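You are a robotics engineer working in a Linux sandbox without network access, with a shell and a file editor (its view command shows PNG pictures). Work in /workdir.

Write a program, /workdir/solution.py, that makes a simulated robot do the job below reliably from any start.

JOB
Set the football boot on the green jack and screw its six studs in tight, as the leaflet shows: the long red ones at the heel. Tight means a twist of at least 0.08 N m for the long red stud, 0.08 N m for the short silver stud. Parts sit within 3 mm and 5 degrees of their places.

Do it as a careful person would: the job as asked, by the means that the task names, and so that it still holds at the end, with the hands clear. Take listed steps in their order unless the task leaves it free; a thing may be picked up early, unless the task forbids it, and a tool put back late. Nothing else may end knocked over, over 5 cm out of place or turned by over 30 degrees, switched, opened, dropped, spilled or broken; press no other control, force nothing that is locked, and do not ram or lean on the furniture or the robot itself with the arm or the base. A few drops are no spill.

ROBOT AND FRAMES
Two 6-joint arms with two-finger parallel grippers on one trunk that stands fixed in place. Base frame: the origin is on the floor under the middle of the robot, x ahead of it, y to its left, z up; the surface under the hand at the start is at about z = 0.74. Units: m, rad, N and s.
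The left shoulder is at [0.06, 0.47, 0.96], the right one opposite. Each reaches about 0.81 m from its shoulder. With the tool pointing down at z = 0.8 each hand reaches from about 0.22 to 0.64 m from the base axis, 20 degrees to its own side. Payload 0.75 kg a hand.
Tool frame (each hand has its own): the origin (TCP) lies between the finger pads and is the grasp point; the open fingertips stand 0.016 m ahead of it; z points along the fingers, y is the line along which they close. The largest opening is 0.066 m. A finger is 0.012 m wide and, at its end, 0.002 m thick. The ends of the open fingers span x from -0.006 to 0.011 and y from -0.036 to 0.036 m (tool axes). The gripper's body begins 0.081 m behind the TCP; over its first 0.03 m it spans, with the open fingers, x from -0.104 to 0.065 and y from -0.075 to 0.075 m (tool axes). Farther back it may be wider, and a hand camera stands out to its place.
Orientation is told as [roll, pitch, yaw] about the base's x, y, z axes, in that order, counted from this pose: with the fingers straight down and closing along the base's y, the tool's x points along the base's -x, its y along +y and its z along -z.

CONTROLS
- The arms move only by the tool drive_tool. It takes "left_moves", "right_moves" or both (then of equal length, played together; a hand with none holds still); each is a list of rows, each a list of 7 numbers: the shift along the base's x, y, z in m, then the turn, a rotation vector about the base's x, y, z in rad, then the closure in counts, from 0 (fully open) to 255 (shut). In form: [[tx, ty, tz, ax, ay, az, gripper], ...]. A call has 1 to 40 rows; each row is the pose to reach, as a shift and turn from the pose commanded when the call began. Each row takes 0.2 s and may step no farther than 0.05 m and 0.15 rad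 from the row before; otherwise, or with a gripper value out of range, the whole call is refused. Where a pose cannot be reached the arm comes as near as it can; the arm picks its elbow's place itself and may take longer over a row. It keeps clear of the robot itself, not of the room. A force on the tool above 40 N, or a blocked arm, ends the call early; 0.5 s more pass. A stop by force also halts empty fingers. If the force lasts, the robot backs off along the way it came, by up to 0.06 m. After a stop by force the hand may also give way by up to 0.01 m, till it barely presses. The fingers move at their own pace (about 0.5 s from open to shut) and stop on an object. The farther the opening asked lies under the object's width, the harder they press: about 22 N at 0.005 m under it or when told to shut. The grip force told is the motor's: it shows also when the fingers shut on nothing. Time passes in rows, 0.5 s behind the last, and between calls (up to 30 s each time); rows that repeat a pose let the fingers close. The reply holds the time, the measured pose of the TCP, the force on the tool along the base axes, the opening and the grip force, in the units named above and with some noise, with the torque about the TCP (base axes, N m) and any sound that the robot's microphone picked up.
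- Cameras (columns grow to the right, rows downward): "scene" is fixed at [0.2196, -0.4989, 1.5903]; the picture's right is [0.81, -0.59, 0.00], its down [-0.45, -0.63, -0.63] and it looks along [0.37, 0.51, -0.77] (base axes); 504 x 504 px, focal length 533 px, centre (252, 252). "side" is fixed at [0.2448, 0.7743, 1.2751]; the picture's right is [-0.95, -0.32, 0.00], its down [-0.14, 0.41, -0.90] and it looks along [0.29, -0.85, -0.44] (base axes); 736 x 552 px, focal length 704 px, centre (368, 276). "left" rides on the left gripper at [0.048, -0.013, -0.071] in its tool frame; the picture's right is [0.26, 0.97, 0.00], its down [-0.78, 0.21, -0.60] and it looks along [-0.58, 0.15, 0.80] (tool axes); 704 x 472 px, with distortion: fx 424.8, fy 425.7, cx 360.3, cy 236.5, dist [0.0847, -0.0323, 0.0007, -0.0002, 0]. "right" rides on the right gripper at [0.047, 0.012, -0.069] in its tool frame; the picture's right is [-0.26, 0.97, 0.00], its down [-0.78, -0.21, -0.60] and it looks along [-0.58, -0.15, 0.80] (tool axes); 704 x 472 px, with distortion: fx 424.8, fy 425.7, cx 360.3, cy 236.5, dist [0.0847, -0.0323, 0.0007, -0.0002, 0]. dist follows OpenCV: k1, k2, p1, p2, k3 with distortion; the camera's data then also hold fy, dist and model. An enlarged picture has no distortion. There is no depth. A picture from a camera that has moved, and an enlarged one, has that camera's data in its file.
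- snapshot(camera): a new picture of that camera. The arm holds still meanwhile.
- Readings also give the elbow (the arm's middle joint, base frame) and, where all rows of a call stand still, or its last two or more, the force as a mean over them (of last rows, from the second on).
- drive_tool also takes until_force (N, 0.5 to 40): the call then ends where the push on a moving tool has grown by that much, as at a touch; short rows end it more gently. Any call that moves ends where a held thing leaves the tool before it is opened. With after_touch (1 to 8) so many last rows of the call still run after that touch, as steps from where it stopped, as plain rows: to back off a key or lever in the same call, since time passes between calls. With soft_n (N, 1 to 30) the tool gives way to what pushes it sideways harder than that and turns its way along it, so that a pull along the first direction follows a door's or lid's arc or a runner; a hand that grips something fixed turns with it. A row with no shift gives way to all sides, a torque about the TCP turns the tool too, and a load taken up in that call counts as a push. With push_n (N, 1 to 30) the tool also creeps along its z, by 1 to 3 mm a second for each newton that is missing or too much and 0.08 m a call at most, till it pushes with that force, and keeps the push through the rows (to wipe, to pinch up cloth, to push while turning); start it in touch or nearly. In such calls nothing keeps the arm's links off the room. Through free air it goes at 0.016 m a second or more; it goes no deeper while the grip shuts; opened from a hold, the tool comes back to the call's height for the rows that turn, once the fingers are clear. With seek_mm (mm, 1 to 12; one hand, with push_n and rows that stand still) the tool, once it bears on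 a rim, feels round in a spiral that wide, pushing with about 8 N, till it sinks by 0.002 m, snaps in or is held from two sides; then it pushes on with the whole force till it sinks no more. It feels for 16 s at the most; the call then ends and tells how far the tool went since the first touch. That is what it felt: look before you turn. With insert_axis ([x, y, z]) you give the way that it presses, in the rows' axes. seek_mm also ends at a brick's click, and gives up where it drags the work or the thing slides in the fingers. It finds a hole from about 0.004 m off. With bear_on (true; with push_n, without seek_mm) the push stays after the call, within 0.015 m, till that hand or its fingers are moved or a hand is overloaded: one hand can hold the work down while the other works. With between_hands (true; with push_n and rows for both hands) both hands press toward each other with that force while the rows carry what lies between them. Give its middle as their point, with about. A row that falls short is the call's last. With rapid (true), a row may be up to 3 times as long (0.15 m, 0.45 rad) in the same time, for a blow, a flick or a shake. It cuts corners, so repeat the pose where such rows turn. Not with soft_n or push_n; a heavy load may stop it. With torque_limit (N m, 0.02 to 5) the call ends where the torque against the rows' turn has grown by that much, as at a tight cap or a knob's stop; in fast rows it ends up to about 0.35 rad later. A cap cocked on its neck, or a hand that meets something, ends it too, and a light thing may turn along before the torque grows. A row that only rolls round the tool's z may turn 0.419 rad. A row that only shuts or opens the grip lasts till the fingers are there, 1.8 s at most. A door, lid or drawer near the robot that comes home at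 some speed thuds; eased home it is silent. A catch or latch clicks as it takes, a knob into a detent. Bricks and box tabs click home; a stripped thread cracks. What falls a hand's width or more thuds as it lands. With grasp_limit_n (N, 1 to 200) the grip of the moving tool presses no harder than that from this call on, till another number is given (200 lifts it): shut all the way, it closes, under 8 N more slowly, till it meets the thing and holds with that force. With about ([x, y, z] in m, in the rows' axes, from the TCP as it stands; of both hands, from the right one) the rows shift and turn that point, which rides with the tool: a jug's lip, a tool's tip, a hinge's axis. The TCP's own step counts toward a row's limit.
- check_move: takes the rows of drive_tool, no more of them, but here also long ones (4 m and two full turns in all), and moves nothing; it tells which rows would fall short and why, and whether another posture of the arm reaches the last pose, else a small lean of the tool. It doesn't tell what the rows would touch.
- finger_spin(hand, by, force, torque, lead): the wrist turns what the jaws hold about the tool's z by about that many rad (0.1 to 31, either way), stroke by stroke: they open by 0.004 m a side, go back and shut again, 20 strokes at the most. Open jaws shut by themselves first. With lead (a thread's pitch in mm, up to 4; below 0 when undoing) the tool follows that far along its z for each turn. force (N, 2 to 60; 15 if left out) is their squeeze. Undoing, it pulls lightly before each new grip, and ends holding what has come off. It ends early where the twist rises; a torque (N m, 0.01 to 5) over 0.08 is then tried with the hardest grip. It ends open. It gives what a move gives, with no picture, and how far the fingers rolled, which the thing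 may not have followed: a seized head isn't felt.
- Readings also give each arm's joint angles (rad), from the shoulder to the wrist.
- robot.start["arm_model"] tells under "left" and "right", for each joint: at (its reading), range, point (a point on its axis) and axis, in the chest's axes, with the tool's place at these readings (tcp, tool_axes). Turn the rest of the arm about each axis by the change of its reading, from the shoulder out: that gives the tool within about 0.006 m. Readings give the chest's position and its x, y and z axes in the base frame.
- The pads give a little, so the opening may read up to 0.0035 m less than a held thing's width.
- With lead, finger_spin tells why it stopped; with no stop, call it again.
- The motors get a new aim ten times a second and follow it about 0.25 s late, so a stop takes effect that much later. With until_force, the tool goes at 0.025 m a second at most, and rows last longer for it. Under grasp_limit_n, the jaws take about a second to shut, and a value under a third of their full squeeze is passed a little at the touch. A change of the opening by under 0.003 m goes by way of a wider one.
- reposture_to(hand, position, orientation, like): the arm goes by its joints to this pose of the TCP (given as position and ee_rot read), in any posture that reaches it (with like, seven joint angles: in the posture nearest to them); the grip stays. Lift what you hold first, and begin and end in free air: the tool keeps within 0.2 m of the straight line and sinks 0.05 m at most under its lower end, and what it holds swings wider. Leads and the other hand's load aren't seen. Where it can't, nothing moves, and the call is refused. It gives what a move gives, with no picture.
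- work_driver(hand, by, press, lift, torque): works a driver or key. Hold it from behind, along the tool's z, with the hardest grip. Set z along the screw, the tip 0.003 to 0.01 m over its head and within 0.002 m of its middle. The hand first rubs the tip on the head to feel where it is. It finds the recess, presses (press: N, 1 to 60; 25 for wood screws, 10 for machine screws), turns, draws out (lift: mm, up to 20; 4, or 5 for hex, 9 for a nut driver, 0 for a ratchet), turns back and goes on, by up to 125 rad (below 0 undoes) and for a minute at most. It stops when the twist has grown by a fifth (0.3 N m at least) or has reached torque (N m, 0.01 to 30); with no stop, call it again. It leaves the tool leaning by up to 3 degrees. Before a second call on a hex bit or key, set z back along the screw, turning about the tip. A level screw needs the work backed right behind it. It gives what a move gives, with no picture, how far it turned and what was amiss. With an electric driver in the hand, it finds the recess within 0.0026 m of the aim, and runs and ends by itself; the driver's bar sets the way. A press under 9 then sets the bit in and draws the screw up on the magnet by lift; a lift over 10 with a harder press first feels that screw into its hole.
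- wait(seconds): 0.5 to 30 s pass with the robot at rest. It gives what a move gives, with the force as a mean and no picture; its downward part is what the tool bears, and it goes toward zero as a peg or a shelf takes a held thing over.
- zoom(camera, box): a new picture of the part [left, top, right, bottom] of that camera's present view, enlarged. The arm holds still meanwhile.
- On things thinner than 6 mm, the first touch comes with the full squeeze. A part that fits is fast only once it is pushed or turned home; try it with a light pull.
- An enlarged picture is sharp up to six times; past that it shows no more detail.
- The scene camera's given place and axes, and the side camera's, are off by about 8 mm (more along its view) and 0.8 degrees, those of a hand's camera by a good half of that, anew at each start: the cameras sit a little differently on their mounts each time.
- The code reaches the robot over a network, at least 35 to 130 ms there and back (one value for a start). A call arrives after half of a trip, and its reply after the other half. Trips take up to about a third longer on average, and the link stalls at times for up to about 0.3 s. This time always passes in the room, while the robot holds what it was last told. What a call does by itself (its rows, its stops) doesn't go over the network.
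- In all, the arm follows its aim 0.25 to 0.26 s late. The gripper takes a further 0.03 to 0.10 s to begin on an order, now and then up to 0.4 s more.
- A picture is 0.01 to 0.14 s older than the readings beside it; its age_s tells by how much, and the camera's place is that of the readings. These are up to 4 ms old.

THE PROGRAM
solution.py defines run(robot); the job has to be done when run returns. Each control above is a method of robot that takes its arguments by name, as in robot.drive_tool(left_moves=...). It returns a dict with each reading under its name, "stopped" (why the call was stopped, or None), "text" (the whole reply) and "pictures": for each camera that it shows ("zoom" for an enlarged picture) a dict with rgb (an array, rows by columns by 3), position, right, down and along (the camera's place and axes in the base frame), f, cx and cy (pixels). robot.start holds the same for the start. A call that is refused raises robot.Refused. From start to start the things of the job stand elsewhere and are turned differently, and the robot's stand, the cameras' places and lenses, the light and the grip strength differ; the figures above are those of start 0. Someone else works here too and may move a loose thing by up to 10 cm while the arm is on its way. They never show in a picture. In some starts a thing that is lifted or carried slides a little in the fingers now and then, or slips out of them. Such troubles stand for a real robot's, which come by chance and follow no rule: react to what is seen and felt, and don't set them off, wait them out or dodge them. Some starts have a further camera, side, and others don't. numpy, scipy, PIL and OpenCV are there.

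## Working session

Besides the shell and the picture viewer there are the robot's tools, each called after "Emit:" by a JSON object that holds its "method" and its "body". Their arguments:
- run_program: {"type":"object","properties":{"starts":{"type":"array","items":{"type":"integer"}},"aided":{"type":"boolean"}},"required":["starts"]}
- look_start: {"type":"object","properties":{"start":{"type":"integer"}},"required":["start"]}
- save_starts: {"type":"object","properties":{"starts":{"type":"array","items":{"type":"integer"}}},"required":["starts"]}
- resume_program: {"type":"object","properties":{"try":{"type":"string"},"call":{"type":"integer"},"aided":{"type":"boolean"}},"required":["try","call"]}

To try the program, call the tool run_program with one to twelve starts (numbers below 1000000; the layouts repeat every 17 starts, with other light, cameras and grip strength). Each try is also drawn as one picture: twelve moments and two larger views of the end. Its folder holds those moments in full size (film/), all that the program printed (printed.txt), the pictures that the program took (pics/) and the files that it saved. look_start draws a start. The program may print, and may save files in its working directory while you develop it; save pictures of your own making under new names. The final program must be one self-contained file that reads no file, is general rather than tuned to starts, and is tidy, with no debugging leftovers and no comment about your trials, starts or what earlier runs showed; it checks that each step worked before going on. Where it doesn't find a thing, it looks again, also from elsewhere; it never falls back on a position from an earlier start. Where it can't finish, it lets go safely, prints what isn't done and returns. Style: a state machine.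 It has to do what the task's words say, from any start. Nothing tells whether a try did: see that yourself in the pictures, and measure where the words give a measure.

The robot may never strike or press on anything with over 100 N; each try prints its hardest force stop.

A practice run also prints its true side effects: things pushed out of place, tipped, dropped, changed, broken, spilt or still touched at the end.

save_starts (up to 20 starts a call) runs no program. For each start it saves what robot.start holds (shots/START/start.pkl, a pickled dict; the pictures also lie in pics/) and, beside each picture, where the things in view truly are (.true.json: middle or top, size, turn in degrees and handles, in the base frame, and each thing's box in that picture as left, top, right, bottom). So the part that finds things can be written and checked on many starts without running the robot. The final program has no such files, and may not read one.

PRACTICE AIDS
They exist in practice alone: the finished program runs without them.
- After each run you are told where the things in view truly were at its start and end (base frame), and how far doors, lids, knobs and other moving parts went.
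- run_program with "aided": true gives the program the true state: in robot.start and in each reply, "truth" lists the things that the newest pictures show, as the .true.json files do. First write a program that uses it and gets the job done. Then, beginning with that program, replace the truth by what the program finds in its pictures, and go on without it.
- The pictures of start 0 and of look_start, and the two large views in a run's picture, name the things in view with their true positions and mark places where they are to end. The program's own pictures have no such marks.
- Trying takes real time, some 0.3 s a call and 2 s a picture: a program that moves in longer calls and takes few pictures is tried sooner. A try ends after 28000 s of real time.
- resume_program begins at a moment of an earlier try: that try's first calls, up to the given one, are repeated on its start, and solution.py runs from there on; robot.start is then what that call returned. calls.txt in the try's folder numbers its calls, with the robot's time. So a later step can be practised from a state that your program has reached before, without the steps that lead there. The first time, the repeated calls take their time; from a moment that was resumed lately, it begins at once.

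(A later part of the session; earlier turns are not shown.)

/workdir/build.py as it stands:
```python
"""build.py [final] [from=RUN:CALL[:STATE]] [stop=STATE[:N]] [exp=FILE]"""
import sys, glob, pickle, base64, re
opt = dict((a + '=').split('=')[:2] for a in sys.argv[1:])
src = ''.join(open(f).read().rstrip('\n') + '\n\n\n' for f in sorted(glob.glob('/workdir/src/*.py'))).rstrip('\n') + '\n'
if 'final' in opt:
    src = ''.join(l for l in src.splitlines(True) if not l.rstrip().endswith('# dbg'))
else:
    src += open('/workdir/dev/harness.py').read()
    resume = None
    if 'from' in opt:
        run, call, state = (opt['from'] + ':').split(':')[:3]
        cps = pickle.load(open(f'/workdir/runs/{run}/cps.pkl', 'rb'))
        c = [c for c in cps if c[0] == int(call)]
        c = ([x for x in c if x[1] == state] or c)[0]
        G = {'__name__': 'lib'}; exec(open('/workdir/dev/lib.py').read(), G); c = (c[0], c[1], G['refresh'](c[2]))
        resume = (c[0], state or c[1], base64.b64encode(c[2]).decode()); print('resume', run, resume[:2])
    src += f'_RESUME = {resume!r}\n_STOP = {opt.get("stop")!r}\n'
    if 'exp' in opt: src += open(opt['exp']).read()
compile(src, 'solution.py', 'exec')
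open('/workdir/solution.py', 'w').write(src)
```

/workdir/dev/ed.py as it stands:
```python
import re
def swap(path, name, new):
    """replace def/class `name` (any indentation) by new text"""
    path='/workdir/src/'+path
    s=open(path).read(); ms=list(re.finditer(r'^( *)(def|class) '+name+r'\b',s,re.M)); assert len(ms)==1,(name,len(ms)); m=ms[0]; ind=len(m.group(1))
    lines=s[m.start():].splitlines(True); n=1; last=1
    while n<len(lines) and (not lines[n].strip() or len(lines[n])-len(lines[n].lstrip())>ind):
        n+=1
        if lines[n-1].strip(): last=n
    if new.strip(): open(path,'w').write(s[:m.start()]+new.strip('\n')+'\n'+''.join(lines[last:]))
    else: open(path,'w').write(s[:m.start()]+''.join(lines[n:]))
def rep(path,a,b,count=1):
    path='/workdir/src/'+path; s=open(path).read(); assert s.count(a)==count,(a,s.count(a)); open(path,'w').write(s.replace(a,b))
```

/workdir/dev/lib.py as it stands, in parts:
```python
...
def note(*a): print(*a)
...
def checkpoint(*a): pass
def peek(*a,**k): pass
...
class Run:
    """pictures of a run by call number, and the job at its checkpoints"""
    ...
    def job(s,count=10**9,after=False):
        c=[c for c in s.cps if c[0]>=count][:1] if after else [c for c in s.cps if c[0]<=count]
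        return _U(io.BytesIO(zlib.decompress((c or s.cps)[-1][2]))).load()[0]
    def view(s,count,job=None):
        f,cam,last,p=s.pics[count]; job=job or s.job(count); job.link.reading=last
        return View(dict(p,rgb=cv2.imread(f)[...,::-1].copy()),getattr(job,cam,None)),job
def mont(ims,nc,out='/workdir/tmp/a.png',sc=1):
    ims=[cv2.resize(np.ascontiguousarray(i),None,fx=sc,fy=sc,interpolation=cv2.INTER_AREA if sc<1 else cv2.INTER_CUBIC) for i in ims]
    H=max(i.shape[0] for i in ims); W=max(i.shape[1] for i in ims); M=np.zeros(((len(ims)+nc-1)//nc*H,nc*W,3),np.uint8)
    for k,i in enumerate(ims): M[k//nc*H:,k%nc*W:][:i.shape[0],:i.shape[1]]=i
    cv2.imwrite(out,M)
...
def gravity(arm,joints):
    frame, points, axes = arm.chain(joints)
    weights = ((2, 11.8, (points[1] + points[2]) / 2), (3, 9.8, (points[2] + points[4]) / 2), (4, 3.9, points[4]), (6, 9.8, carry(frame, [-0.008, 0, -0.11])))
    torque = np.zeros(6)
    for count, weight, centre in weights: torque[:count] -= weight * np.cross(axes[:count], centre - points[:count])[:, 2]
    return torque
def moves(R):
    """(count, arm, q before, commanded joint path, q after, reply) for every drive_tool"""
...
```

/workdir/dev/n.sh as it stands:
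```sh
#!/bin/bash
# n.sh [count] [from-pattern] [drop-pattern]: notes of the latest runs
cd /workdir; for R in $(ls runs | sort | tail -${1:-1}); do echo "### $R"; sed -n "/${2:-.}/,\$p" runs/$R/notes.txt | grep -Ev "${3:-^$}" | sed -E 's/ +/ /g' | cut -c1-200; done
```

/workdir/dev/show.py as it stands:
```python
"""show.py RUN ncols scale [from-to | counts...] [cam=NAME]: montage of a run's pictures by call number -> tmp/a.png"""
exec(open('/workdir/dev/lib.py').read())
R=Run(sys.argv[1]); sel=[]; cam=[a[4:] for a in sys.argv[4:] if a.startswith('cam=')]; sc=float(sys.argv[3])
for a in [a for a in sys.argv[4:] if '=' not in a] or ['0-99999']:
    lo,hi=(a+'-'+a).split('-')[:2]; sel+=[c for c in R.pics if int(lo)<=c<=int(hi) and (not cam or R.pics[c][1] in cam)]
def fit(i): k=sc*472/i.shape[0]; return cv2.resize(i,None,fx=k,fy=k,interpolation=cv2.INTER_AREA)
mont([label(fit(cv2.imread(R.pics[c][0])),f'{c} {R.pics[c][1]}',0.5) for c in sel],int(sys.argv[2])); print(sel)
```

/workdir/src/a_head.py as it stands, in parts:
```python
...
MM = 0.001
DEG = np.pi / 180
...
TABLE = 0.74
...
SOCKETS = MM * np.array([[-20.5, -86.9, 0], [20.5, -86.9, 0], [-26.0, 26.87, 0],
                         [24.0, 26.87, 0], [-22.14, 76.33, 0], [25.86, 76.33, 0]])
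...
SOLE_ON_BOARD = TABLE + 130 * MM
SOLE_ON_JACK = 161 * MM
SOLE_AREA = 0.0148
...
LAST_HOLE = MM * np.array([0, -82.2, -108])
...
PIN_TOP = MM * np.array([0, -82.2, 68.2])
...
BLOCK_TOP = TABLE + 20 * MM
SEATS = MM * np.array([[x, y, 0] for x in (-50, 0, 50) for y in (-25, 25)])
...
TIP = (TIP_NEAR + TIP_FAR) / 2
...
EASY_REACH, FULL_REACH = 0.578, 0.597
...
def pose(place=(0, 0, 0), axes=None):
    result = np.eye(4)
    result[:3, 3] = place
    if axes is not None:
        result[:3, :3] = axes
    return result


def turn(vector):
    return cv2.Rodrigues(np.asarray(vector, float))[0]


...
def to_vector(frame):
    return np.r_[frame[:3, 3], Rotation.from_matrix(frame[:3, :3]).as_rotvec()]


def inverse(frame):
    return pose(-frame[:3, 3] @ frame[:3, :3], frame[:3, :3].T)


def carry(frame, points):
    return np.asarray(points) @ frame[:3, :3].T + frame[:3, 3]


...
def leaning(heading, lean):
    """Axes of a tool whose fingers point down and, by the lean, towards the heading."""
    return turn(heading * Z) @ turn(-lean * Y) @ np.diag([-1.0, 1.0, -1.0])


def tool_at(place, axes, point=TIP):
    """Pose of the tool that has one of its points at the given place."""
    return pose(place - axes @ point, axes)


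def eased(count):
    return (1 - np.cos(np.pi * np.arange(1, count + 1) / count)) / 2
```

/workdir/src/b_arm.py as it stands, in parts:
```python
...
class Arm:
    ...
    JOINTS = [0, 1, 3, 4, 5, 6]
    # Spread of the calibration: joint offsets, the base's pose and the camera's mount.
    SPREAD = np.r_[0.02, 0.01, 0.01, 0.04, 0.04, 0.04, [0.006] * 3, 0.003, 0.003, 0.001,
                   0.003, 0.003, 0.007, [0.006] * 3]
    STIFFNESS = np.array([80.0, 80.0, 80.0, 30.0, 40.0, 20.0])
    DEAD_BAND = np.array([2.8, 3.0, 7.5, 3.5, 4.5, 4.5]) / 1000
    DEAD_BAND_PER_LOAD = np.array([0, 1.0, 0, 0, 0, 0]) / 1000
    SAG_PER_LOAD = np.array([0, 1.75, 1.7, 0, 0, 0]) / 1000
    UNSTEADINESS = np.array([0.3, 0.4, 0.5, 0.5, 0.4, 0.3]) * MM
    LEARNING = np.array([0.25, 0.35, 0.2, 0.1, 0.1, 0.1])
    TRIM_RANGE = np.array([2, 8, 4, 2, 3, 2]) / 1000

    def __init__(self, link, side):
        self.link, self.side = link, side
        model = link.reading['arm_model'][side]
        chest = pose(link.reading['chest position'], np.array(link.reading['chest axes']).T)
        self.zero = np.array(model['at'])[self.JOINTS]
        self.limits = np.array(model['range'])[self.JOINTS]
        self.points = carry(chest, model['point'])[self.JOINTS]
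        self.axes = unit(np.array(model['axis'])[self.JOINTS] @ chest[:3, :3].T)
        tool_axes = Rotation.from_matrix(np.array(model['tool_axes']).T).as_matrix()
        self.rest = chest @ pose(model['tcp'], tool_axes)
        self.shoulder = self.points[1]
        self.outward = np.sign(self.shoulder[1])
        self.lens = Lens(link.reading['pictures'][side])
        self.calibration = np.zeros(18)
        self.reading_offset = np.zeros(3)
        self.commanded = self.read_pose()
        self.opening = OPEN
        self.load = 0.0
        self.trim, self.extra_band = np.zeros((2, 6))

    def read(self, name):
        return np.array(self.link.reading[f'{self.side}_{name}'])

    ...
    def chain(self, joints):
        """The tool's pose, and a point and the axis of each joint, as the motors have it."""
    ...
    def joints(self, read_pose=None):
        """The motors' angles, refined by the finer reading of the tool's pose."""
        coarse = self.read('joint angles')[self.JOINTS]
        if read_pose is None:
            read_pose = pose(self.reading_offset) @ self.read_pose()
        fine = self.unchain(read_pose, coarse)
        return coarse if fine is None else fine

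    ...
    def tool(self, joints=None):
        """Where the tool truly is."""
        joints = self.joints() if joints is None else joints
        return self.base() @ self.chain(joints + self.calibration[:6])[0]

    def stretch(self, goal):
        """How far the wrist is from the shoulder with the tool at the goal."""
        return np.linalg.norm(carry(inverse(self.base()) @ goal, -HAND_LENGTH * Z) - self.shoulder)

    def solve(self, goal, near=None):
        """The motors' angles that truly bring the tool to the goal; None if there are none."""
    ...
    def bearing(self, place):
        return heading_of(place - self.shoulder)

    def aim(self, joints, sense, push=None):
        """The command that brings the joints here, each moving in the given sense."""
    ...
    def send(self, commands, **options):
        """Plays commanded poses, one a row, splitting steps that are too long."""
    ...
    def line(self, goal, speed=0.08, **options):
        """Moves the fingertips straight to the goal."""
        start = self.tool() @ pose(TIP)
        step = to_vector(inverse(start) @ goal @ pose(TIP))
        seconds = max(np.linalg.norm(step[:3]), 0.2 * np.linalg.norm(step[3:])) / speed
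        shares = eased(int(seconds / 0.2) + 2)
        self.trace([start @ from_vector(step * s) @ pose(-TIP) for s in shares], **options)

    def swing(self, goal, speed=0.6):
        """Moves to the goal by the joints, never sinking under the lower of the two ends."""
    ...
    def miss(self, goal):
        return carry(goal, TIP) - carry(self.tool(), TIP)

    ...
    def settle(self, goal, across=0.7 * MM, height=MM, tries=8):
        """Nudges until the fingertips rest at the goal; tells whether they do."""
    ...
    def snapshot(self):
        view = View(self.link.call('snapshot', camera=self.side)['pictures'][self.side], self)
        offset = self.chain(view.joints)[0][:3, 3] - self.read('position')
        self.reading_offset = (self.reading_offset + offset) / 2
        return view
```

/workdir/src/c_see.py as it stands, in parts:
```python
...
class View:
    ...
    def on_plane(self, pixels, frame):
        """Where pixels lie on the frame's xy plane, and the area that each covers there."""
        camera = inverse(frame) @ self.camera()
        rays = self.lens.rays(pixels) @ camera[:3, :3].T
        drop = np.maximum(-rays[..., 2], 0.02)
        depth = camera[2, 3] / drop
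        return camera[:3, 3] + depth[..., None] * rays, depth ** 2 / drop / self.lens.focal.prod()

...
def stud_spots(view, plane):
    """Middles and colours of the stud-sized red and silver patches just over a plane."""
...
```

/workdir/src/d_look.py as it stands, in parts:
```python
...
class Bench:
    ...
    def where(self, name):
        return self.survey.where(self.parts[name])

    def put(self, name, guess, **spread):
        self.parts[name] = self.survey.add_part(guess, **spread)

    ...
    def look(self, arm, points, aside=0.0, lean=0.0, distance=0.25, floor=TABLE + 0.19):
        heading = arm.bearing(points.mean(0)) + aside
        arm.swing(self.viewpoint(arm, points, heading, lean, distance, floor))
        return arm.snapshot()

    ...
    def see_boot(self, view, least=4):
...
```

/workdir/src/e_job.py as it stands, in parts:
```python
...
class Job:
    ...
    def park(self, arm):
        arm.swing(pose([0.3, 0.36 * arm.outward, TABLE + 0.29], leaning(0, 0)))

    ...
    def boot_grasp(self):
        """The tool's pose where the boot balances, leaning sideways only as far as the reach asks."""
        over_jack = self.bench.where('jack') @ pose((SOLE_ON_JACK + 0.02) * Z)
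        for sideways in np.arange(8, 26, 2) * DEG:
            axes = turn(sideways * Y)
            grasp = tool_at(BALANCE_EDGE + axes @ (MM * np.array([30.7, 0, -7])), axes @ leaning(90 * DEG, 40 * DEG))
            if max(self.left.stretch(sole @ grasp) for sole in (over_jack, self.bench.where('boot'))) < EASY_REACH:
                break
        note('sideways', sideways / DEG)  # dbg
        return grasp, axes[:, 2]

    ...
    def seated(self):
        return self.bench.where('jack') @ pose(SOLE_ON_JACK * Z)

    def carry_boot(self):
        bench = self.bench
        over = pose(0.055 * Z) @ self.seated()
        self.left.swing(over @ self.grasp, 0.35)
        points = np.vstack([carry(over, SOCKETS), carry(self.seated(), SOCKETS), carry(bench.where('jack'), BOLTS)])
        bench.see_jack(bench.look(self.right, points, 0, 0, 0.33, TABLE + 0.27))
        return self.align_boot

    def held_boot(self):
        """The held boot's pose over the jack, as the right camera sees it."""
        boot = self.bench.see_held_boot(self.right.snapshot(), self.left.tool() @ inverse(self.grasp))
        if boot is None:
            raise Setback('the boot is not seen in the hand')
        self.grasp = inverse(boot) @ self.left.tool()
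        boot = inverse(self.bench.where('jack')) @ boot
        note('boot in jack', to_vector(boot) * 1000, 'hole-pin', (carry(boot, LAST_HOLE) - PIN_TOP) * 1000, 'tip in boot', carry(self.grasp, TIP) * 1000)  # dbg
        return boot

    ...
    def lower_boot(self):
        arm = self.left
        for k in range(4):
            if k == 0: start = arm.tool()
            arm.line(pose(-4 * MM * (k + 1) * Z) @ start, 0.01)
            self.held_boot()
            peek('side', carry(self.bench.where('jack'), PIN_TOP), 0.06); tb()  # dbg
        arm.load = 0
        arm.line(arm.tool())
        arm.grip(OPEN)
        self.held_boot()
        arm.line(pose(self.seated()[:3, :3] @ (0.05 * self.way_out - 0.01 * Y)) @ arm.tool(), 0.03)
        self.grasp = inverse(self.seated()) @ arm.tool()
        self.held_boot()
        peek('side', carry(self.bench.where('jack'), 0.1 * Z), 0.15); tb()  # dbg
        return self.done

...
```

View /workdir/tmp/a.png

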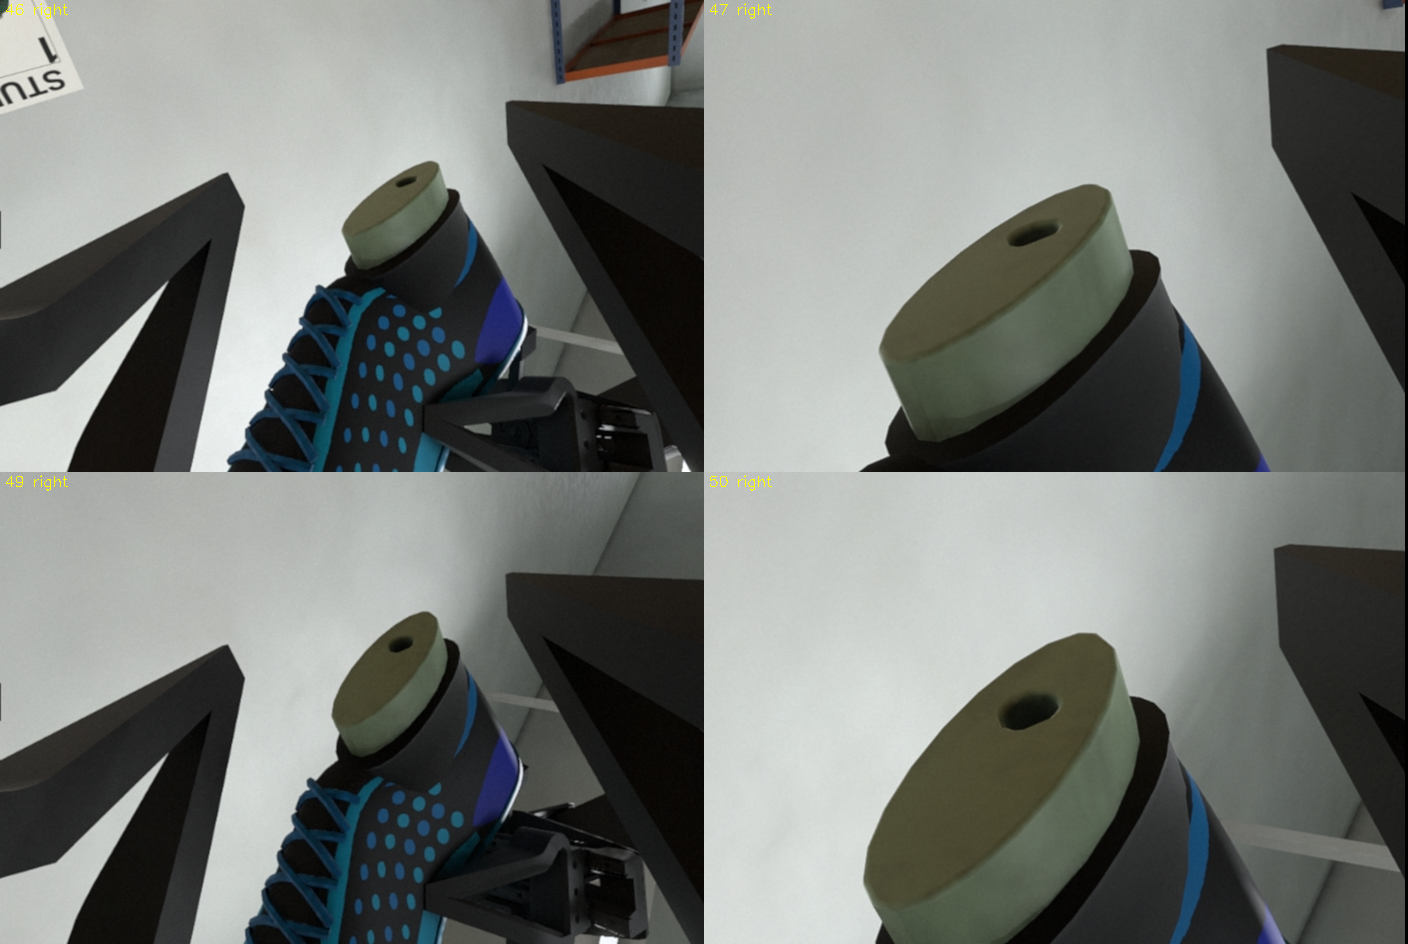

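```bash
cd /workdir
cat > tmp/an3.py <<'EOF'
exec(open('/workdir/dev/lib.py').read())
np.set_printoptions(precision=1,suppress=True,linewidth=200,formatter={'float':lambda x:'%5.2f'%x})
D=[]
for name in sys.argv[1:]:
  for c,a,q0,qc,q,r in moves(Run(name)):
    if r['stopped'] or len(qc)<8: continue
    G=gravity(a,q); d=qc[-1]-qc[-6]; d2=qc[-1]-qc[-4]
    loaded=r[a.side+'_finger_gap']<0.064 and r[a.side+'_finger_gap']>0.05
    for j in range(6):
        if abs(d[j])>0.012 and d[j]*d2[j]>0 and abs(q[j]-q0[j])>0.03 and not loaded: D.append((name,a.side,j,np.sign(d[j]),G[j],(qc[-1]-q)[j]*1000,abs(d[j]),q[2]))
for j in range(6):
  for s in (1,-1):
    S=[x for x in D if x[2]==j and x[3]==s]; A=np.array([[1,x[4],x[6]] for x in S]); y=np.array([x[5] for x in S])
    if j==0: A[:,1]=0
    co=np.linalg.lstsq(A,y,rcond=None)[0]; res=y-A@co
    keys=sorted({x[:2] for x in S}); m={k:np.mean([e for e,x in zip(res,S) if x[:2]==k]) for k in keys}
    print('J',j+1,'%+d'%s,len(S),'co',co,'G %.1f..%.1f'%(A[:,1].min(),A[:,1].max()),'sd %.1f'%res.std(),'within %.1f'%np.std([e-m[x[:2]] for e,x in zip(res,S)]),np.array(list(m.values())).round(1).tolist())
EOF
python tmp/an3.py 013_start0 013_start2 009_start0 009_start2
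```

```text
J 1 +1 21 co [ 5.23  0.00 -15.12] G 0.0..0.0 sd 2.1 within 1.7 [1.3, 0.1, -2.8, -0.2, -2.2, 0.9, 0.5, 1.0]
J 1 -1 13 co [-3.28  0.00 10.37] G 0.0..0.0 sd 3.3 within 2.9 [-0.9, 0.5, 0.5, -3.7, 1.1, 1.2]
J 2 +1 23 co [ 8.90 -1.70 30.79] G 7.4..12.7 sd 3.4 within 2.6 [-3.2, 0.7, -1.0, 2.0, 1.9, -3.5, -1.6, 2.5]
J 2 -1 13 co [-1.62 -2.62 -36.85] G 4.5..13.8 sd 6.5 within 2.4 [-10.7, 8.8, 4.3, -10.0, 0.5, 3.5]
J 3 +1 16 co [24.59 -4.56 17.47] G 5.4..6.1 sd 6.9 within 4.2 [4.7, -8.2, -4.5, 9.6, 0.2, -4.2]
J 3 -1 21 co [ 6.93 -3.97 -12.46] G 4.4..5.9 sd 4.4 within 3.6 [-0.2, -1.4, -0.3, -2.9, -3.4, 3.3, 2.7, -0.4]
J 4 +1 10 co [ 3.29 -30.14 -53.99] G -0.5..0.0 sd 5.1 within 4.8 [-0.5, 3.9, -0.8, 1.3]
J 4 -1 9 co [-0.76 -17.93 -13.76] G -0.1..0.2 sd 2.5 within 1.9 [1.8, 1.7, -1.5, -1.2]
J 5 +1 13 co [ 1.89 24.05  9.88] G -0.0..0.4 sd 1.5 within 1.3 [-0.7, 1.2, -0.4, 1.4]
J 5 -1 16 co [-2.73  4.99 -25.60] G -0.3..0.3 sd 2.9 within 2.2 [4.2, 2.6, 0.4, 1.2, -0.3, -3.1]
J 6 +1 19 co [ 5.03 125.58 -0.08] G -0.0..0.0 sd 4.3 within 3.5 [-8.3, 2.5, -0.1, -1.0, -1.2, 0.3, 2.5, 0.7]
J 6 -1 26 co [ 0.65 171.10 -11.13] G -0.0..0.0 sd 5.5 within 5.0 [0.7, 1.9, -4.4, -2.6, 3.3, -0.8, -2.5, 1.0]
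```

```bash
cd /workdir && grep -E "boot in jack|sideways|gripped" runs/013_start0/notes.txt runs/013_start2/notes.txt | sed -E 's/ +/ /g' | cut -c1-190 | awk 'NR<=4 || (NR>=14 && NR<=30)'; cat > tmp/e.py <<'EOF'
exec(open('/workdir/dev/ed.py').read())
swap('b_arm.py','follow','''
    def follow(self, path, push=None, free=True):
        """Moves through joint angles, leading each joint by its dead band, and learns these bands."""
        path = np.array([self.joints(), *path])
        moving = np.ptp(path, axis=0) > self.LEAST_TRAVEL
        path = np.where(moving, path, path[0])
        sense, commands = np.zeros(6), []
        for k in range(1, len(path)):
            sense = np.clip(sense + (path[k] - path[k - 1]) / 0.0003, -1, 1)
            commands.append(self.aim(path[k], sense, push))
        self.send(commands + commands[-1:] * 2 + [self.aim(path[-1], 0, push)])
        if free:
            short = np.clip(path[-1] - self.joints(), -0.008, 0.008) * (np.abs(sense) == 1) * self.LEARNING
            self.trim = np.clip(self.trim + short, -self.TRIM_RANGE, self.TRIM_RANGE)
            self.extra_band = np.clip(self.extra_band + sense * short, -self.BAND_RANGE, self.BAND_RANGE)
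''')
swap('b_arm.py','nudge','''
    def nudge(self, goal, **options):
        """Moves towards a near goal by the fewest joints that will do."""
        start = self.joints()
        frame, points, axes = self.chain(start + self.calibration[:6])
        slope = np.vstack([np.cross(axes, carry(frame, self.point) - points).T, 0.04 * axes.T])
        miss = np.r_[self.miss(goal), 0.04 * to_vector(goal @ inverse(self.tool()))[3:]]
        steps = [np.linalg.lstsq(slope * used, miss, rcond=1e-6)[0] * used for used in product((0, 1), repeat=6)]
        step = min(steps[1:], key=lambda s: np.sum((slope @ s - miss) ** 2) + np.sum(self.UNSTEADINESS[s != 0] ** 2))
        self.follow([start + share * step for share in eased(int(np.abs(step).max() / 0.01) + 2)], **options)
        note('nudge', miss[:3] * 1000, 'step', step * 1000, 'short', (start + step - self.joints()) * 1000)  # dbg
''')
rep('b_arm.py','''        return carry(goal, TIP) - carry(self.tool(), TIP)''','''        return carry(goal, self.point) - carry(self.tool(), self.point)''')
rep('b_arm.py','''        self.load = 0.0
''','''        self.load = 0.0
        self.point = TIP
''')
rep('b_arm.py','''    UNSTEADINESS = np.array([0.3, 0.4, 0.5, 0.5, 0.4, 0.3]) * MM
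    LEARNING = np.array([0.25, 0.35, 0.2, 0.1, 0.1, 0.1])
    TRIM_RANGE = np.array([2, 8, 4, 2, 3, 2]) / 1000
''','''    LEAST_TRAVEL = np.array([0.3, 1.5, 1.0, 1.0, 1.0, 1.0]) / 1000
    UNSTEADINESS = np.array([0.3, 0.8, 0.5, 0.5, 0.4, 0.3]) * MM
    LEARNING = np.array([0.12, 0.2, 0.12, 0.06, 0.06, 0.06])
    TRIM_RANGE = np.array([3, 12, 10, 6, 6, 6]) / 1000
    BAND_RANGE = np.array([1.5, 8, 4, 2, 2, 2]) / 1000
''')
rep('e_job.py','np.arange(8, 26, 2)','np.arange(8, 22, 2)')
rep('e_job.py',"self.bench.where('boot'))) < EASY_REACH:","self.bench.where('boot'))) < EASY_REACH - 0.02:")
rep('e_job.py',"leaning(90 * DEG, 40 * DEG)","leaning(90 * DEG, 42 * DEG)")
swap('e_job.py','align_boot','''
    def hole_at(self, boot, offset):
        """The tool's pose that has the last's hole so far off the pin's top; the boot keeps its pitch."""
        for roll in np.arange(4) * DEG:
            axes = turn(np.arcsin(boot[2, 1]) * X) @ turn(roll * Y)
            goal = self.bench.where('jack') @ tool_at(PIN_TOP + offset, axes, LAST_HOLE) @ self.grasp
            if self.left.stretch(goal) < EASY_REACH - 0.006:
                break
        note('roll', roll / DEG, 'stretch', self.left.stretch(goal))  # dbg
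        return goal

    def align_boot(self):
        """Brings the last's hole over the pin, a little towards the toe."""
        arm = self.left
        boot = self.held_boot()
        if carry(boot, LAST_HOLE)[2] > PIN_TOP[2] + 25 * MM:
            arm.line(self.hole_at(boot, MM * np.array([0, 2, 18])), 0.02)
            boot = self.held_boot()
        for _ in range(3):
            arm.settle(self.hole_at(boot, MM * np.array([0, 2, 6])), 0.7 * MM, 2.5 * MM, 4)
            boot = self.held_boot()
            off = carry(boot, LAST_HOLE) - PIN_TOP
            if abs(off[0]) < 0.8 * MM and 0.5 * MM < off[1] < 3.5 * MM:
                break
        self.height = off[2]
        return self.feel_for_pin

    def feel_for_pin(self):
        """Lowers the boot with a tremor. It hinges between the fingers, which sweeps the hole over the pin."""
        arm = self.left
        start = arm.joints()
        end = arm.solve(pose(-(self.height + 5 * MM) * Z) @ arm.tool(), start)
        rows = np.arange(1, 37)[:, None]
        arm.follow(start + rows / 36 * (end - start) + np.sin(rows * np.pi / 3) * [0, 0, 0, 0, 0, 0.008], free=False)
        boot = self.held_boot()
        peek('side', carry(self.bench.where('jack'), PIN_TOP), 0.06)  # dbg
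        return self.lower_boot if carry(boot, LAST_HOLE)[2] < PIN_TOP[2] - 2 * MM else self.align_boot
''')
rep('e_job.py',"""        self.grasp = inverse(boot) @ self.left.tool()
        boot = inv""","""        self.grasp = inverse(boot) @ self.left.tool()
        self.left.point = carry(inverse(self.grasp), LAST_HOLE)
        boot = inv""")
rep('e_job.py',"arm.line(pose(-4 * MM * (k + 1) * Z) @ start, 0.01)","arm.line(pose(-4 * MM * (k + 1) * Z) @ start, 0.01, free=False)")
EOF
python tmp/e.py && python build.py from=013_start0:31 stop=align_boot:6
```

```text
runs/013_start0/notes.txt:31 51s sideways 14
runs/013_start0/notes.txt:43 70s gripped tip [555.21 291.27 848.03] F [0.8 0.5 0. ] M [ 0.07 0.01 -0.06] gap 0.0611 22.1 cmd-q [ 0.07 -18.56 -10.2 -3.26 0.91 6.64]
runs/013_start0/notes.txt:49 83s boot in jack [ 1.15 3.29 222.06 18.2 83.52 60.39] hole-pin [-3.02 5.14 44.55] tip in boot [ -4.77 -11.07 -20.43]
runs/013_start0/notes.txt:56 94s boot in jack [ 0.08 -0.41 192.35 30.34 -0.58 1.7 ] hole-pin [ 0.28 2.9 13.71] tip in boot [ -5.19 -10.73 -20.19]
runs/013_start0/notes.txt:90 130s boot in jack [ 4.44 14.16 166.48 -111.48 89.27 7.79] hole-pin [-4.07 2.64 0.48] tip in boot [ 2.44 -26.35 29.55]
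runs/013_start2/notes.txt:31 50s sideways 20
runs/013_start2/notes.txt:39 64s gripped tip [455.16 184.67 846.11] F [ 1.2 -0.7 0.3] M [ 0.07 0.05 -0.11] gap 0.0624 30.5 cmd-q [ 0.99 -16.8 -7.71 1.88 1.11 6.35]
runs/013_start2/notes.txt:45 77s boot in jack [ -2.13 2.78 221.91 37.57 68.43 41.17] hole-pin [-6.32 6.81 42.84] tip in boot [ -6. -12.46 -22.43]
runs/013_start2/notes.txt:52 87s boot in jack [ -2.58 -3.07 198.11 52.88 6.39 4.4 ] hole-pin [-2.93 2.75 17.72] tip in boot [ -5.81 -12.55 -22.66]
runs/013_start2/notes.txt:59 97s boot in jack [ -1.56 -4.66 186.08 67.13 9.23 -0.03] hole-pin [-2.58 2.77 4.61] tip in boot [ -5.78 -12.6 -22.68]
runs/013_start2/notes.txt:66 105s boot in jack [ -2.63 -6.49 186.45 84.26 6.13 2.37] hole-pin [-3.13 2.89 3.72] tip in boot [ -5.65 -12.53 -22.56]
runs/013_start2/notes.txt:73 114s boot in jack [ -1.81 -7.39 181.06 17.92 3.96 28.85] hole-pin [ 0.1 -5.41 3.4 ] tip in boot [ -5.88 -12.19 -23.25]
runs/013_start2/notes.txt:80 123s boot in jack [ -1.38 -1.32 182.26 31.33 6.33 1.73] hole-pin [-1.93 2.1 3.54] tip in boot [ -5.87 -12.02 -22.88]
runs/013_start2/notes.txt:83 125s boot in jack [ -4.19 0.06 182.71 47.44 18.89 12.03] hole-pin [-5.3 5.26 2.75] tip in boot [ -5.93 -12.35 -23.07]
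runs/013_start2/notes.txt:86 128s boot in jack [ -2.98 0.25 178.47 23.08 23.2 11.73] hole-pin [-4.56 2.76 0.42] tip in boot [ -5.85 -12.11 -22.93]
runs/013_start2/notes.txt:89 130s boot in jack [ -2.85 1.39 176.77 6.41 15.43 24.84] hole-pin [-2.49 2.09 0.05] tip in boot [ -5.95 -12.21 -23.02]
runs/013_start2/notes.txt:92 133s boot in jack [ -5.39 2.33 176.49 -1.52 27.48 29.38] hole-pin [-5.94 2.16 0.42] tip in boot [ -5.93 -12.04 -23.01]
runs/013_start2/notes.txt:95 136s boot in jack [ -5.96 3.74 175.3 -15.07 43.98 32.92] hole-pin [-7.95 2.09 0.39] tip in boot [ -5.97 -12.3 -22.66]
runs/013_start2/notes.txt:98 139s boot in jack [ -4.54 4.17 174.97 -17.04 48.39 24.95] hole-pin [-7.66 2.3 0.26] tip in boot [ -5.74 -12.04 -22.83]
runs/013_start2/notes.txt:101 143s boot in jack [ -8.57 3.76 176.26 -3.77 52.05 42.65] hole-pin [-10.67 3.31 0.43] tip in boot [ -5.9 -12.31 -22.59]
runs/013_start2/notes.txt:105 146s boot in jack [ -4.78 6.79 173.39 -37.27 62.66 13.86] hole-pin [-10.27 2.78 0.51] tip in boot [ -7.53 -12.13 -19.66]
resume 013_start0 (31, 'reach_for_boot')
```

Emit:
{"method": "resume_program", "body": {"try": "013_start0", "call": 31, "aided": true}}

```text
start 0: the program ran to its end; ended at 125 s after 47 calls; force stops 0; side effects: none; picture: runs/023_start0/film.png
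truly, at the start (base frame, m): football boot middle [0.568, 0.277, 0.816], turned -147.0 degrees; long red stud middle [0.53, -0.338, 0.767], turned -119.0 degrees; long red stud middle [0.622, -0.274, 0.767], turned -119.0 degrees; short silver stud middle [0.579, -0.25, 0.764], turned -119.0 degrees; short silver stud middle [0.554, -0.294, 0.764], turned -119.0 degrees; short silver stud middle [0.598, -0.318, 0.764], turned -119.0 degrees; short silver stud middle [0.574, -0.362, 0.764], turned -119.0 degrees; stud block middle [0.576, -0.306, 0.75], turned -119.0 degrees; carrying board middle [0.568, 0.277, 0.787], turned -147.0 degrees
truly, at the end (base frame, m): football boot middle [0.56, -0.02, 0.844], turned -180.0 degrees; long red stud middle [0.53, -0.338, 0.767], turned -119.0 degrees; long red stud middle [0.622, -0.274, 0.767], turned -119.0 degrees; short silver stud middle [0.579, -0.25, 0.764], turned -119.0 degrees; short silver stud middle [0.554, -0.294, 0.764], turned -119.0 degrees; short silver stud middle [0.598, -0.318, 0.764], turned -119.0 degrees; short silver stud middle [0.574, -0.362, 0.764], turned -119.0 degrees; carrying board middle [0.568, 0.277, 0.787], turned -147.0 degrees; leaflet middle [0.839, -0.111, 0.873], turned -97.0 degrees; stud block middle [0.576, -0.306, 0.75], turned -119.0 degrees
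```

```bash
cd /workdir && dev/n.sh 1 . "held boot|sight" | cut -c1-170
```

```text
### 023_start0
31 51s ===== reach_for_boot
31 51s sideways 20
38 65s nudge [ 1.43 -0.99 2.32] step [-3.33 0. -5.59 0. 11.28 0. ] short [ -2.72 -0.07 -3.28 -22.1 5.77 18.86]
38 65s miss [0.18 0.27 0.52]
38 65s ===== grip_boot
39 66s gripped tip [556.83 291.63 846.12] F [ 2.7 -0.6 -0.3] M [ 0.09 0.01 -0.05] gap 0.0626 22.2 cmd-q [ -2.57 -15.49 -13.06 -17.21 3.41 18.77]
41 72s ===== carry_boot
44 81s jack right 73 74 surprise 2.3 [-0.07 -1.66 0.49 -2.9 0.48 1.73]
44 81s ===== align_boot
45 81s boot in jack [ 1.1 0.15 217.58 7.06 80.39 37.99] hole-pin [-4.48 0.81 41.03] tip in boot [ -6.21 -10.24 -22.98]
45 81s roll 2 stretch 0.5715
47 84s boot in jack [ 2.81 -0.12 197.91 6.26 47.01 -3.07] hole-pin [-2.52 0.57 21.32] tip in boot [ -5.94 -9.94 -22.49]
47 84s roll 2 stretch 0.57
48 86s nudge [ -2.55 -1.42 -15.32] step [ 5.25 25.02 0. 0. -10.87 0. ] short [-1.48 8.15 3.09 5.62 -4.36 0.93]
49 89s nudge [-0.89 0.48 -5.93] step [ 0. -0. 20.05 7.06 -22.01 0. ] short [ -0.02 -3.4 -11.35 -3.83 10.14 4.93]
50 90s nudge [ 0.97 -1.02 5.58] step [ -1.7 -0. -18.13 0. 19.05 0. ] short [-0.87 2.17 -7.98 3.76 6.78 1.41]
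51 92s nudge [-0.08 -1.04 1.25] step [ 0. -0. -3.96 0. 0. 9.24] short [-0.67 -0.14 5.06 3.67 3.63 0.91]
52 92s boot in jack [ 2.42 2.69 184.13 5.69 47.7 5.46] hole-pin [-2.3 3.3 7.57] tip in boot [ -6.07 -10.15 -22.41]
52 92s roll 2 stretch 0.5705
53 94s nudge [-2.3 1.3 -1.57] step [0. 0. 3.05 0. 7.67 0. ] short [ 0.67 0.13 -4.4 3.33 -4.78 2.04]
54 96s nudge [ 1.16 -2.01 1.92] step [ -3.91 -0. -3.45 18.76 0. -10.63] short [-0.33 0.95 0.38 2.57 6.36 3.3 ]
55 98s nudge [-2.11 0.23 -1.16] step [ 0. 0. 2.78 0. 0. 12.3 ] short [-0.25 1. 2.9 9.3 -4.38 -4.42]
56 100s nudge [-0.57 -1.27 -1.07] step [ 2.87 -0. 3.95 0. -7.01 0. ] short [ 0.48 -0.93 -0.83 -2.76 2.97 3.57]
57 100s boot in jack [ 3.31 1.6 182.16 7.65 38.53 5.28] hole-pin [-0.43 2.42 5.41] tip in boot [ -6.1 -10.2 -22.53]
57 100s ===== feel_for_pin
59 108s boot in jack [ 3.86 2.54 168.94 -12.37 36.25 10.5 ] hole-pin [ 0.84 1.19 -6.18] tip in boot [ -6.14 -10.31 -22.55]
60 108s ===== lower_boot
62 111s boot in jack [ 3.94 2.2 163.32 -17.31 34.56 8.4 ] hole-pin [ 0.94 0.33 -11.39] tip in boot [ -5.63 -10.63 -22.83]
63 111s [('football', [0.559, -0.021, 0.848], -180.0, 2, [0.791, 0.905]), ('carrying', [0.568, 0.277, 0.787], -147.0, 0, [0.74, 0.834])]
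65 113s boot in jack [ 3.43 3.25 160.74 -20.84 34.13 12.37] hole-pin [ 0.81 1. -13.68] tip in boot [ -5.79 -10.29 -22.54]
66 113s [('football', [0.56, -0.021, 0.846], -179.0, 2, [0.788, 0.904]), ('carrying', [0.568, 0.277, 0.787], -147.0, 0, [0.74, 0.834])]
68 115s boot in jack [ 2.86 3.06 161.07 -18.1 35.9 14.63] hole-pin [ 0.23 1.1 -13.58] tip in boot [ -5.59 -10.18 -22.32]
69 115s [('football', [0.56, -0.021, 0.846], -179.0, 2, [0.788, 0.904]), ('carrying', [0.568, 0.277, 0.787], -147.0, 0, [0.74, 0.834])]
71 118s boot in jack [ 2.26 3.29 160.25 -19.07 34.92 20.33] hole-pin [ 0.21 1.22 -14.33] tip in boot [ -6. -9.99 -22.4 ]
72 118s [('football', [0.56, -0.022, 0.845], -179.0, 2, [0.788, 0.903]), ('carrying', [0.568, 0.277, 0.787], -147.0, 0, [0.74, 0.834])]
75 121s boot in jack [ 1.2 0.19 158.96 2.54 -0.63 6.55] hole-pin [ 1.81 0.47 -17.45] tip in boot [ -5.73 -7.6 -20.5 ]
77 125s boot in jack [ 1.1 0.14 158.92 -0.11 0.79 7.24] hole-pin [ 1.61 0.13 -17.27] tip in boot [ 13.09 -17.86 26.18]
78 125s [('football', [0.56, -0.02, 0.844], -180.0, 0, [0.79, 0.898]), ('carrying', [0.568, 0.277, 0.787], -147.0, 0, [0.74, 0.834])]
78 125s ===== done
```

```bash
cd /workdir
sed -i 's/^SOLE_ON_JACK = 161/SOLE_ON_JACK = 158/' src/a_head.py && cat > tmp/x1.py <<'EOF'
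def experiment(job):
    a,r,b=job.left,job.right,job.bench
    a.point=TIP
    job.park(a)
    b.put('boot',job.seated(),height=0.002)
    for aside,lean,dist in ((0,15,0.25),(30,30,0.22),(-30,30,0.22)):
        b.see_boot(b.look(r,carry(b.where('boot'),SOCKETS),aside*DEG,lean*DEG,dist,TABLE+0.2),5)
    p=carry(b.where('boot'),SOCKETS[2])
    for aside in (30,-30):
        r.swing(tool_at(p+0.05*Z,leaning(r.bearing(p)+aside*DEG,45*DEG))); b.see_boot(r.snapshot(),3)
    note('boot in jack',to_vector(inverse(b.where('jack'))@b.where('boot'))*1000,to_vector(b.where('boot'))*1000)
    job.park(r)
    block=pose([0.576,-0.306,BLOCK_TOP],turn(-119*DEG*Z))
    for aside,lean,dist in ((0,0,0.25),(20,25,0.18),(-25,10,0.18)):
        b.look(r,carry(block,SEATS*1.3),aside*DEG,lean*DEG,dist,TABLE+0.08)
    p=np.array([0.554,-0.294,0.762])
    for h in (0.06,0.03):
        r.swing(tool_at(p+h*Z,leaning(31*DEG,45*DEG))); r.snapshot()
    checkpoint(job,job.done)
EOF
python build.py from=023_start0:78 exp=tmp/x1.py
```

```text
resume 023_start0 (78, 'done')
```

Emit:
{"method": "resume_program", "body": {"try": "023_start0", "call": 78, "aided": true}}

```text
start 0: the program ran to its end; ended at 172 s after 22 calls; force stops 0; side effects: none; picture: runs/024_start0/film.png
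truly, at the start (base frame, m): football boot middle [0.568, 0.277, 0.816], turned -147.0 degrees; long red stud middle [0.53, -0.338, 0.767], turned -119.0 degrees; long red stud middle [0.622, -0.274, 0.767], turned -119.0 degrees; short silver stud middle [0.579, -0.25, 0.764], turned -119.0 degrees; short silver stud middle [0.554, -0.294, 0.764], turned -119.0 degrees; short silver stud middle [0.598, -0.318, 0.764], turned -119.0 degrees; short silver stud middle [0.574, -0.362, 0.764], turned -119.0 degrees; stud block middle [0.576, -0.306, 0.75], turned -119.0 degrees; carrying board middle [0.568, 0.277, 0.787], turned -147.0 degrees
truly, at the end (base frame, m): football boot middle [0.56, -0.02, 0.844], turned 180.0 degrees; long red stud middle [0.53, -0.338, 0.767], turned -119.0 degrees; long red stud middle [0.622, -0.274, 0.767], turned -119.0 degrees; short silver stud middle [0.579, -0.25, 0.764], turned -119.0 degrees; short silver stud middle [0.554, -0.294, 0.764], turned -119.0 degrees; short silver stud middle [0.598, -0.318, 0.764], turned -119.0 degrees; short silver stud middle [0.574, -0.362, 0.764], turned -119.0 degrees; stud block middle [0.576, -0.306, 0.75], turned -119.0 degrees; leaflet middle [0.839, -0.111, 0.873], turned -97.0 degrees; carrying board middle [0.568, 0.277, 0.787], turned -147.0 degrees; tack carton middle [0.92, -0.42, 0.762], turned -94.0 degrees; tack carton middle [0.925, -0.505, 0.762], turned -89.0 degrees
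```

```bash
cd /workdir && dev/n.sh 1 . | cut -c1-170; python dev/show.py 024_start0 3 0.72 86-200
```

```text
### 024_start0
78 125s ===== run
81 134s sight boot right 12 surprise 1.1 misfit 0.43 [0.27 1.02 1.28 1.03 3.85 0.62]
83 137s sight boot right 12 surprise 2.8 misfit 0.33 [ 0.61 -1.18 0.67 -0.78 -0.76 1.4 ]
85 142s sight boot right 12 surprise 1.4 misfit 0.21 [-0.45 0.29 0.28 -0.57 1.21 0.14]
87 146s boot not seen 2
89 150s boot not seen 2
89 150s boot in jack [ -0.22 1.65 159.81 1.38 2.86 0.11] [ 550.59 -18.18 898.18 0.37 -0.12 -3138.71]
100 171s ===== done
[87, 89, 92, 94, 96, 98, 100]
```

View /workdir/tmp/a.png

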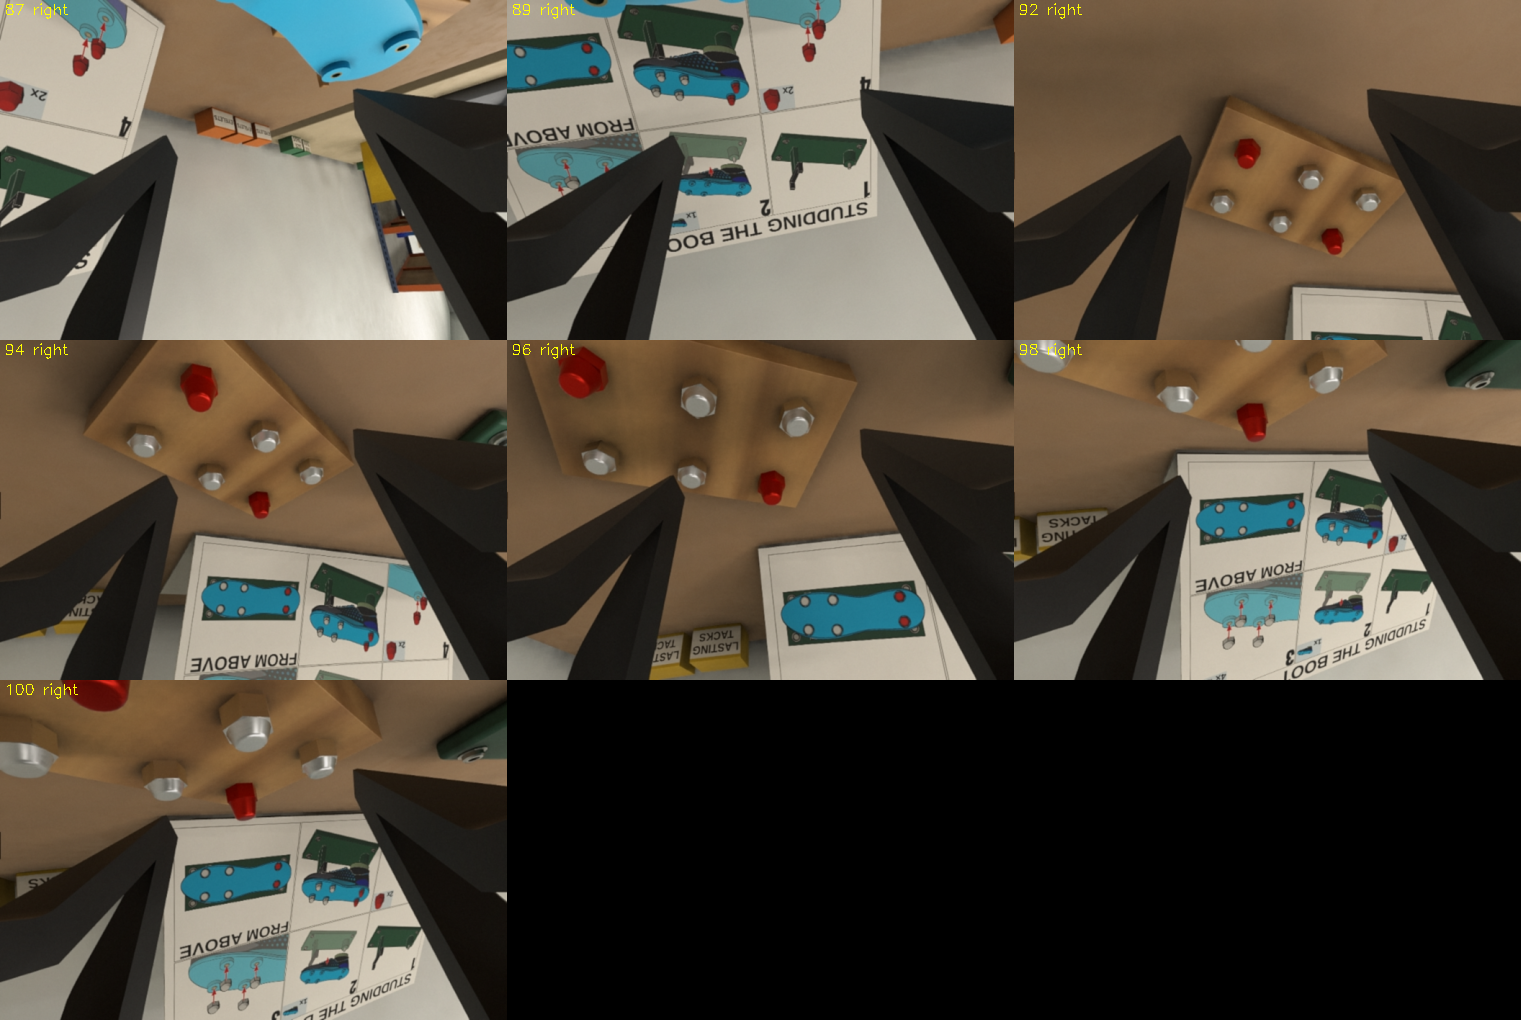

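```bash
cd /workdir && cat > tmp/t2.py <<'EOF'
exec(open('/workdir/dev/lib.py').read())
R=Run('024_start0'); job=R.job(); ims=[]
for c in (92,94,96,98,100):
    v,job=R.view(c,job); plane=pose((BLOCK_TOP+0.009)*Z)
    spots,cols=stud_spots(v,plane); print(c,[(k,(p[:2]*1000).round(1).tolist()) for k,p in zip(cols,v.on_plane(spots,plane)[0])])
im=cv2.imread(R.pics[100][0])[:200,150:500]; im2=cv2.imread(R.pics[96][0])[10:240,60:430]
mont([im[::-1,::-1],im2[::-1,::-1]],2,sc=2.1)
EOF
python tmp/t2.py
```

```text
92 [('red', [518.9, -336.1]), ('red', [610.4, -273.3]), ('silver', [544.1, -292.0]), ('silver', [568.2, -248.8]), ('silver', [563.9, -360.5]), ('silver', [588.1, -316.7])]
94 [('red', [520.1, -337.6]), ('red', [612.0, -274.1]), ('silver', [545.8, -293.1]), ('silver', [565.8, -361.2]), ('silver', [570.1, -248.6]), ('silver', [590.2, -316.9])]
96 [('red', [520.1, -335.1]), ('red', [610.4, -272.6]), ('silver', [544.8, -292.3]), ('silver', [568.1, -249.2]), ('silver', [564.3, -360.1])]
98 [('red', [619.5, -273.3])]
100 [('red', [614.1, -275.9]), ('silver', [548.9, -293.7]), ('silver', [574.7, -248.3]), ('silver', [595.6, -318.4])]
```

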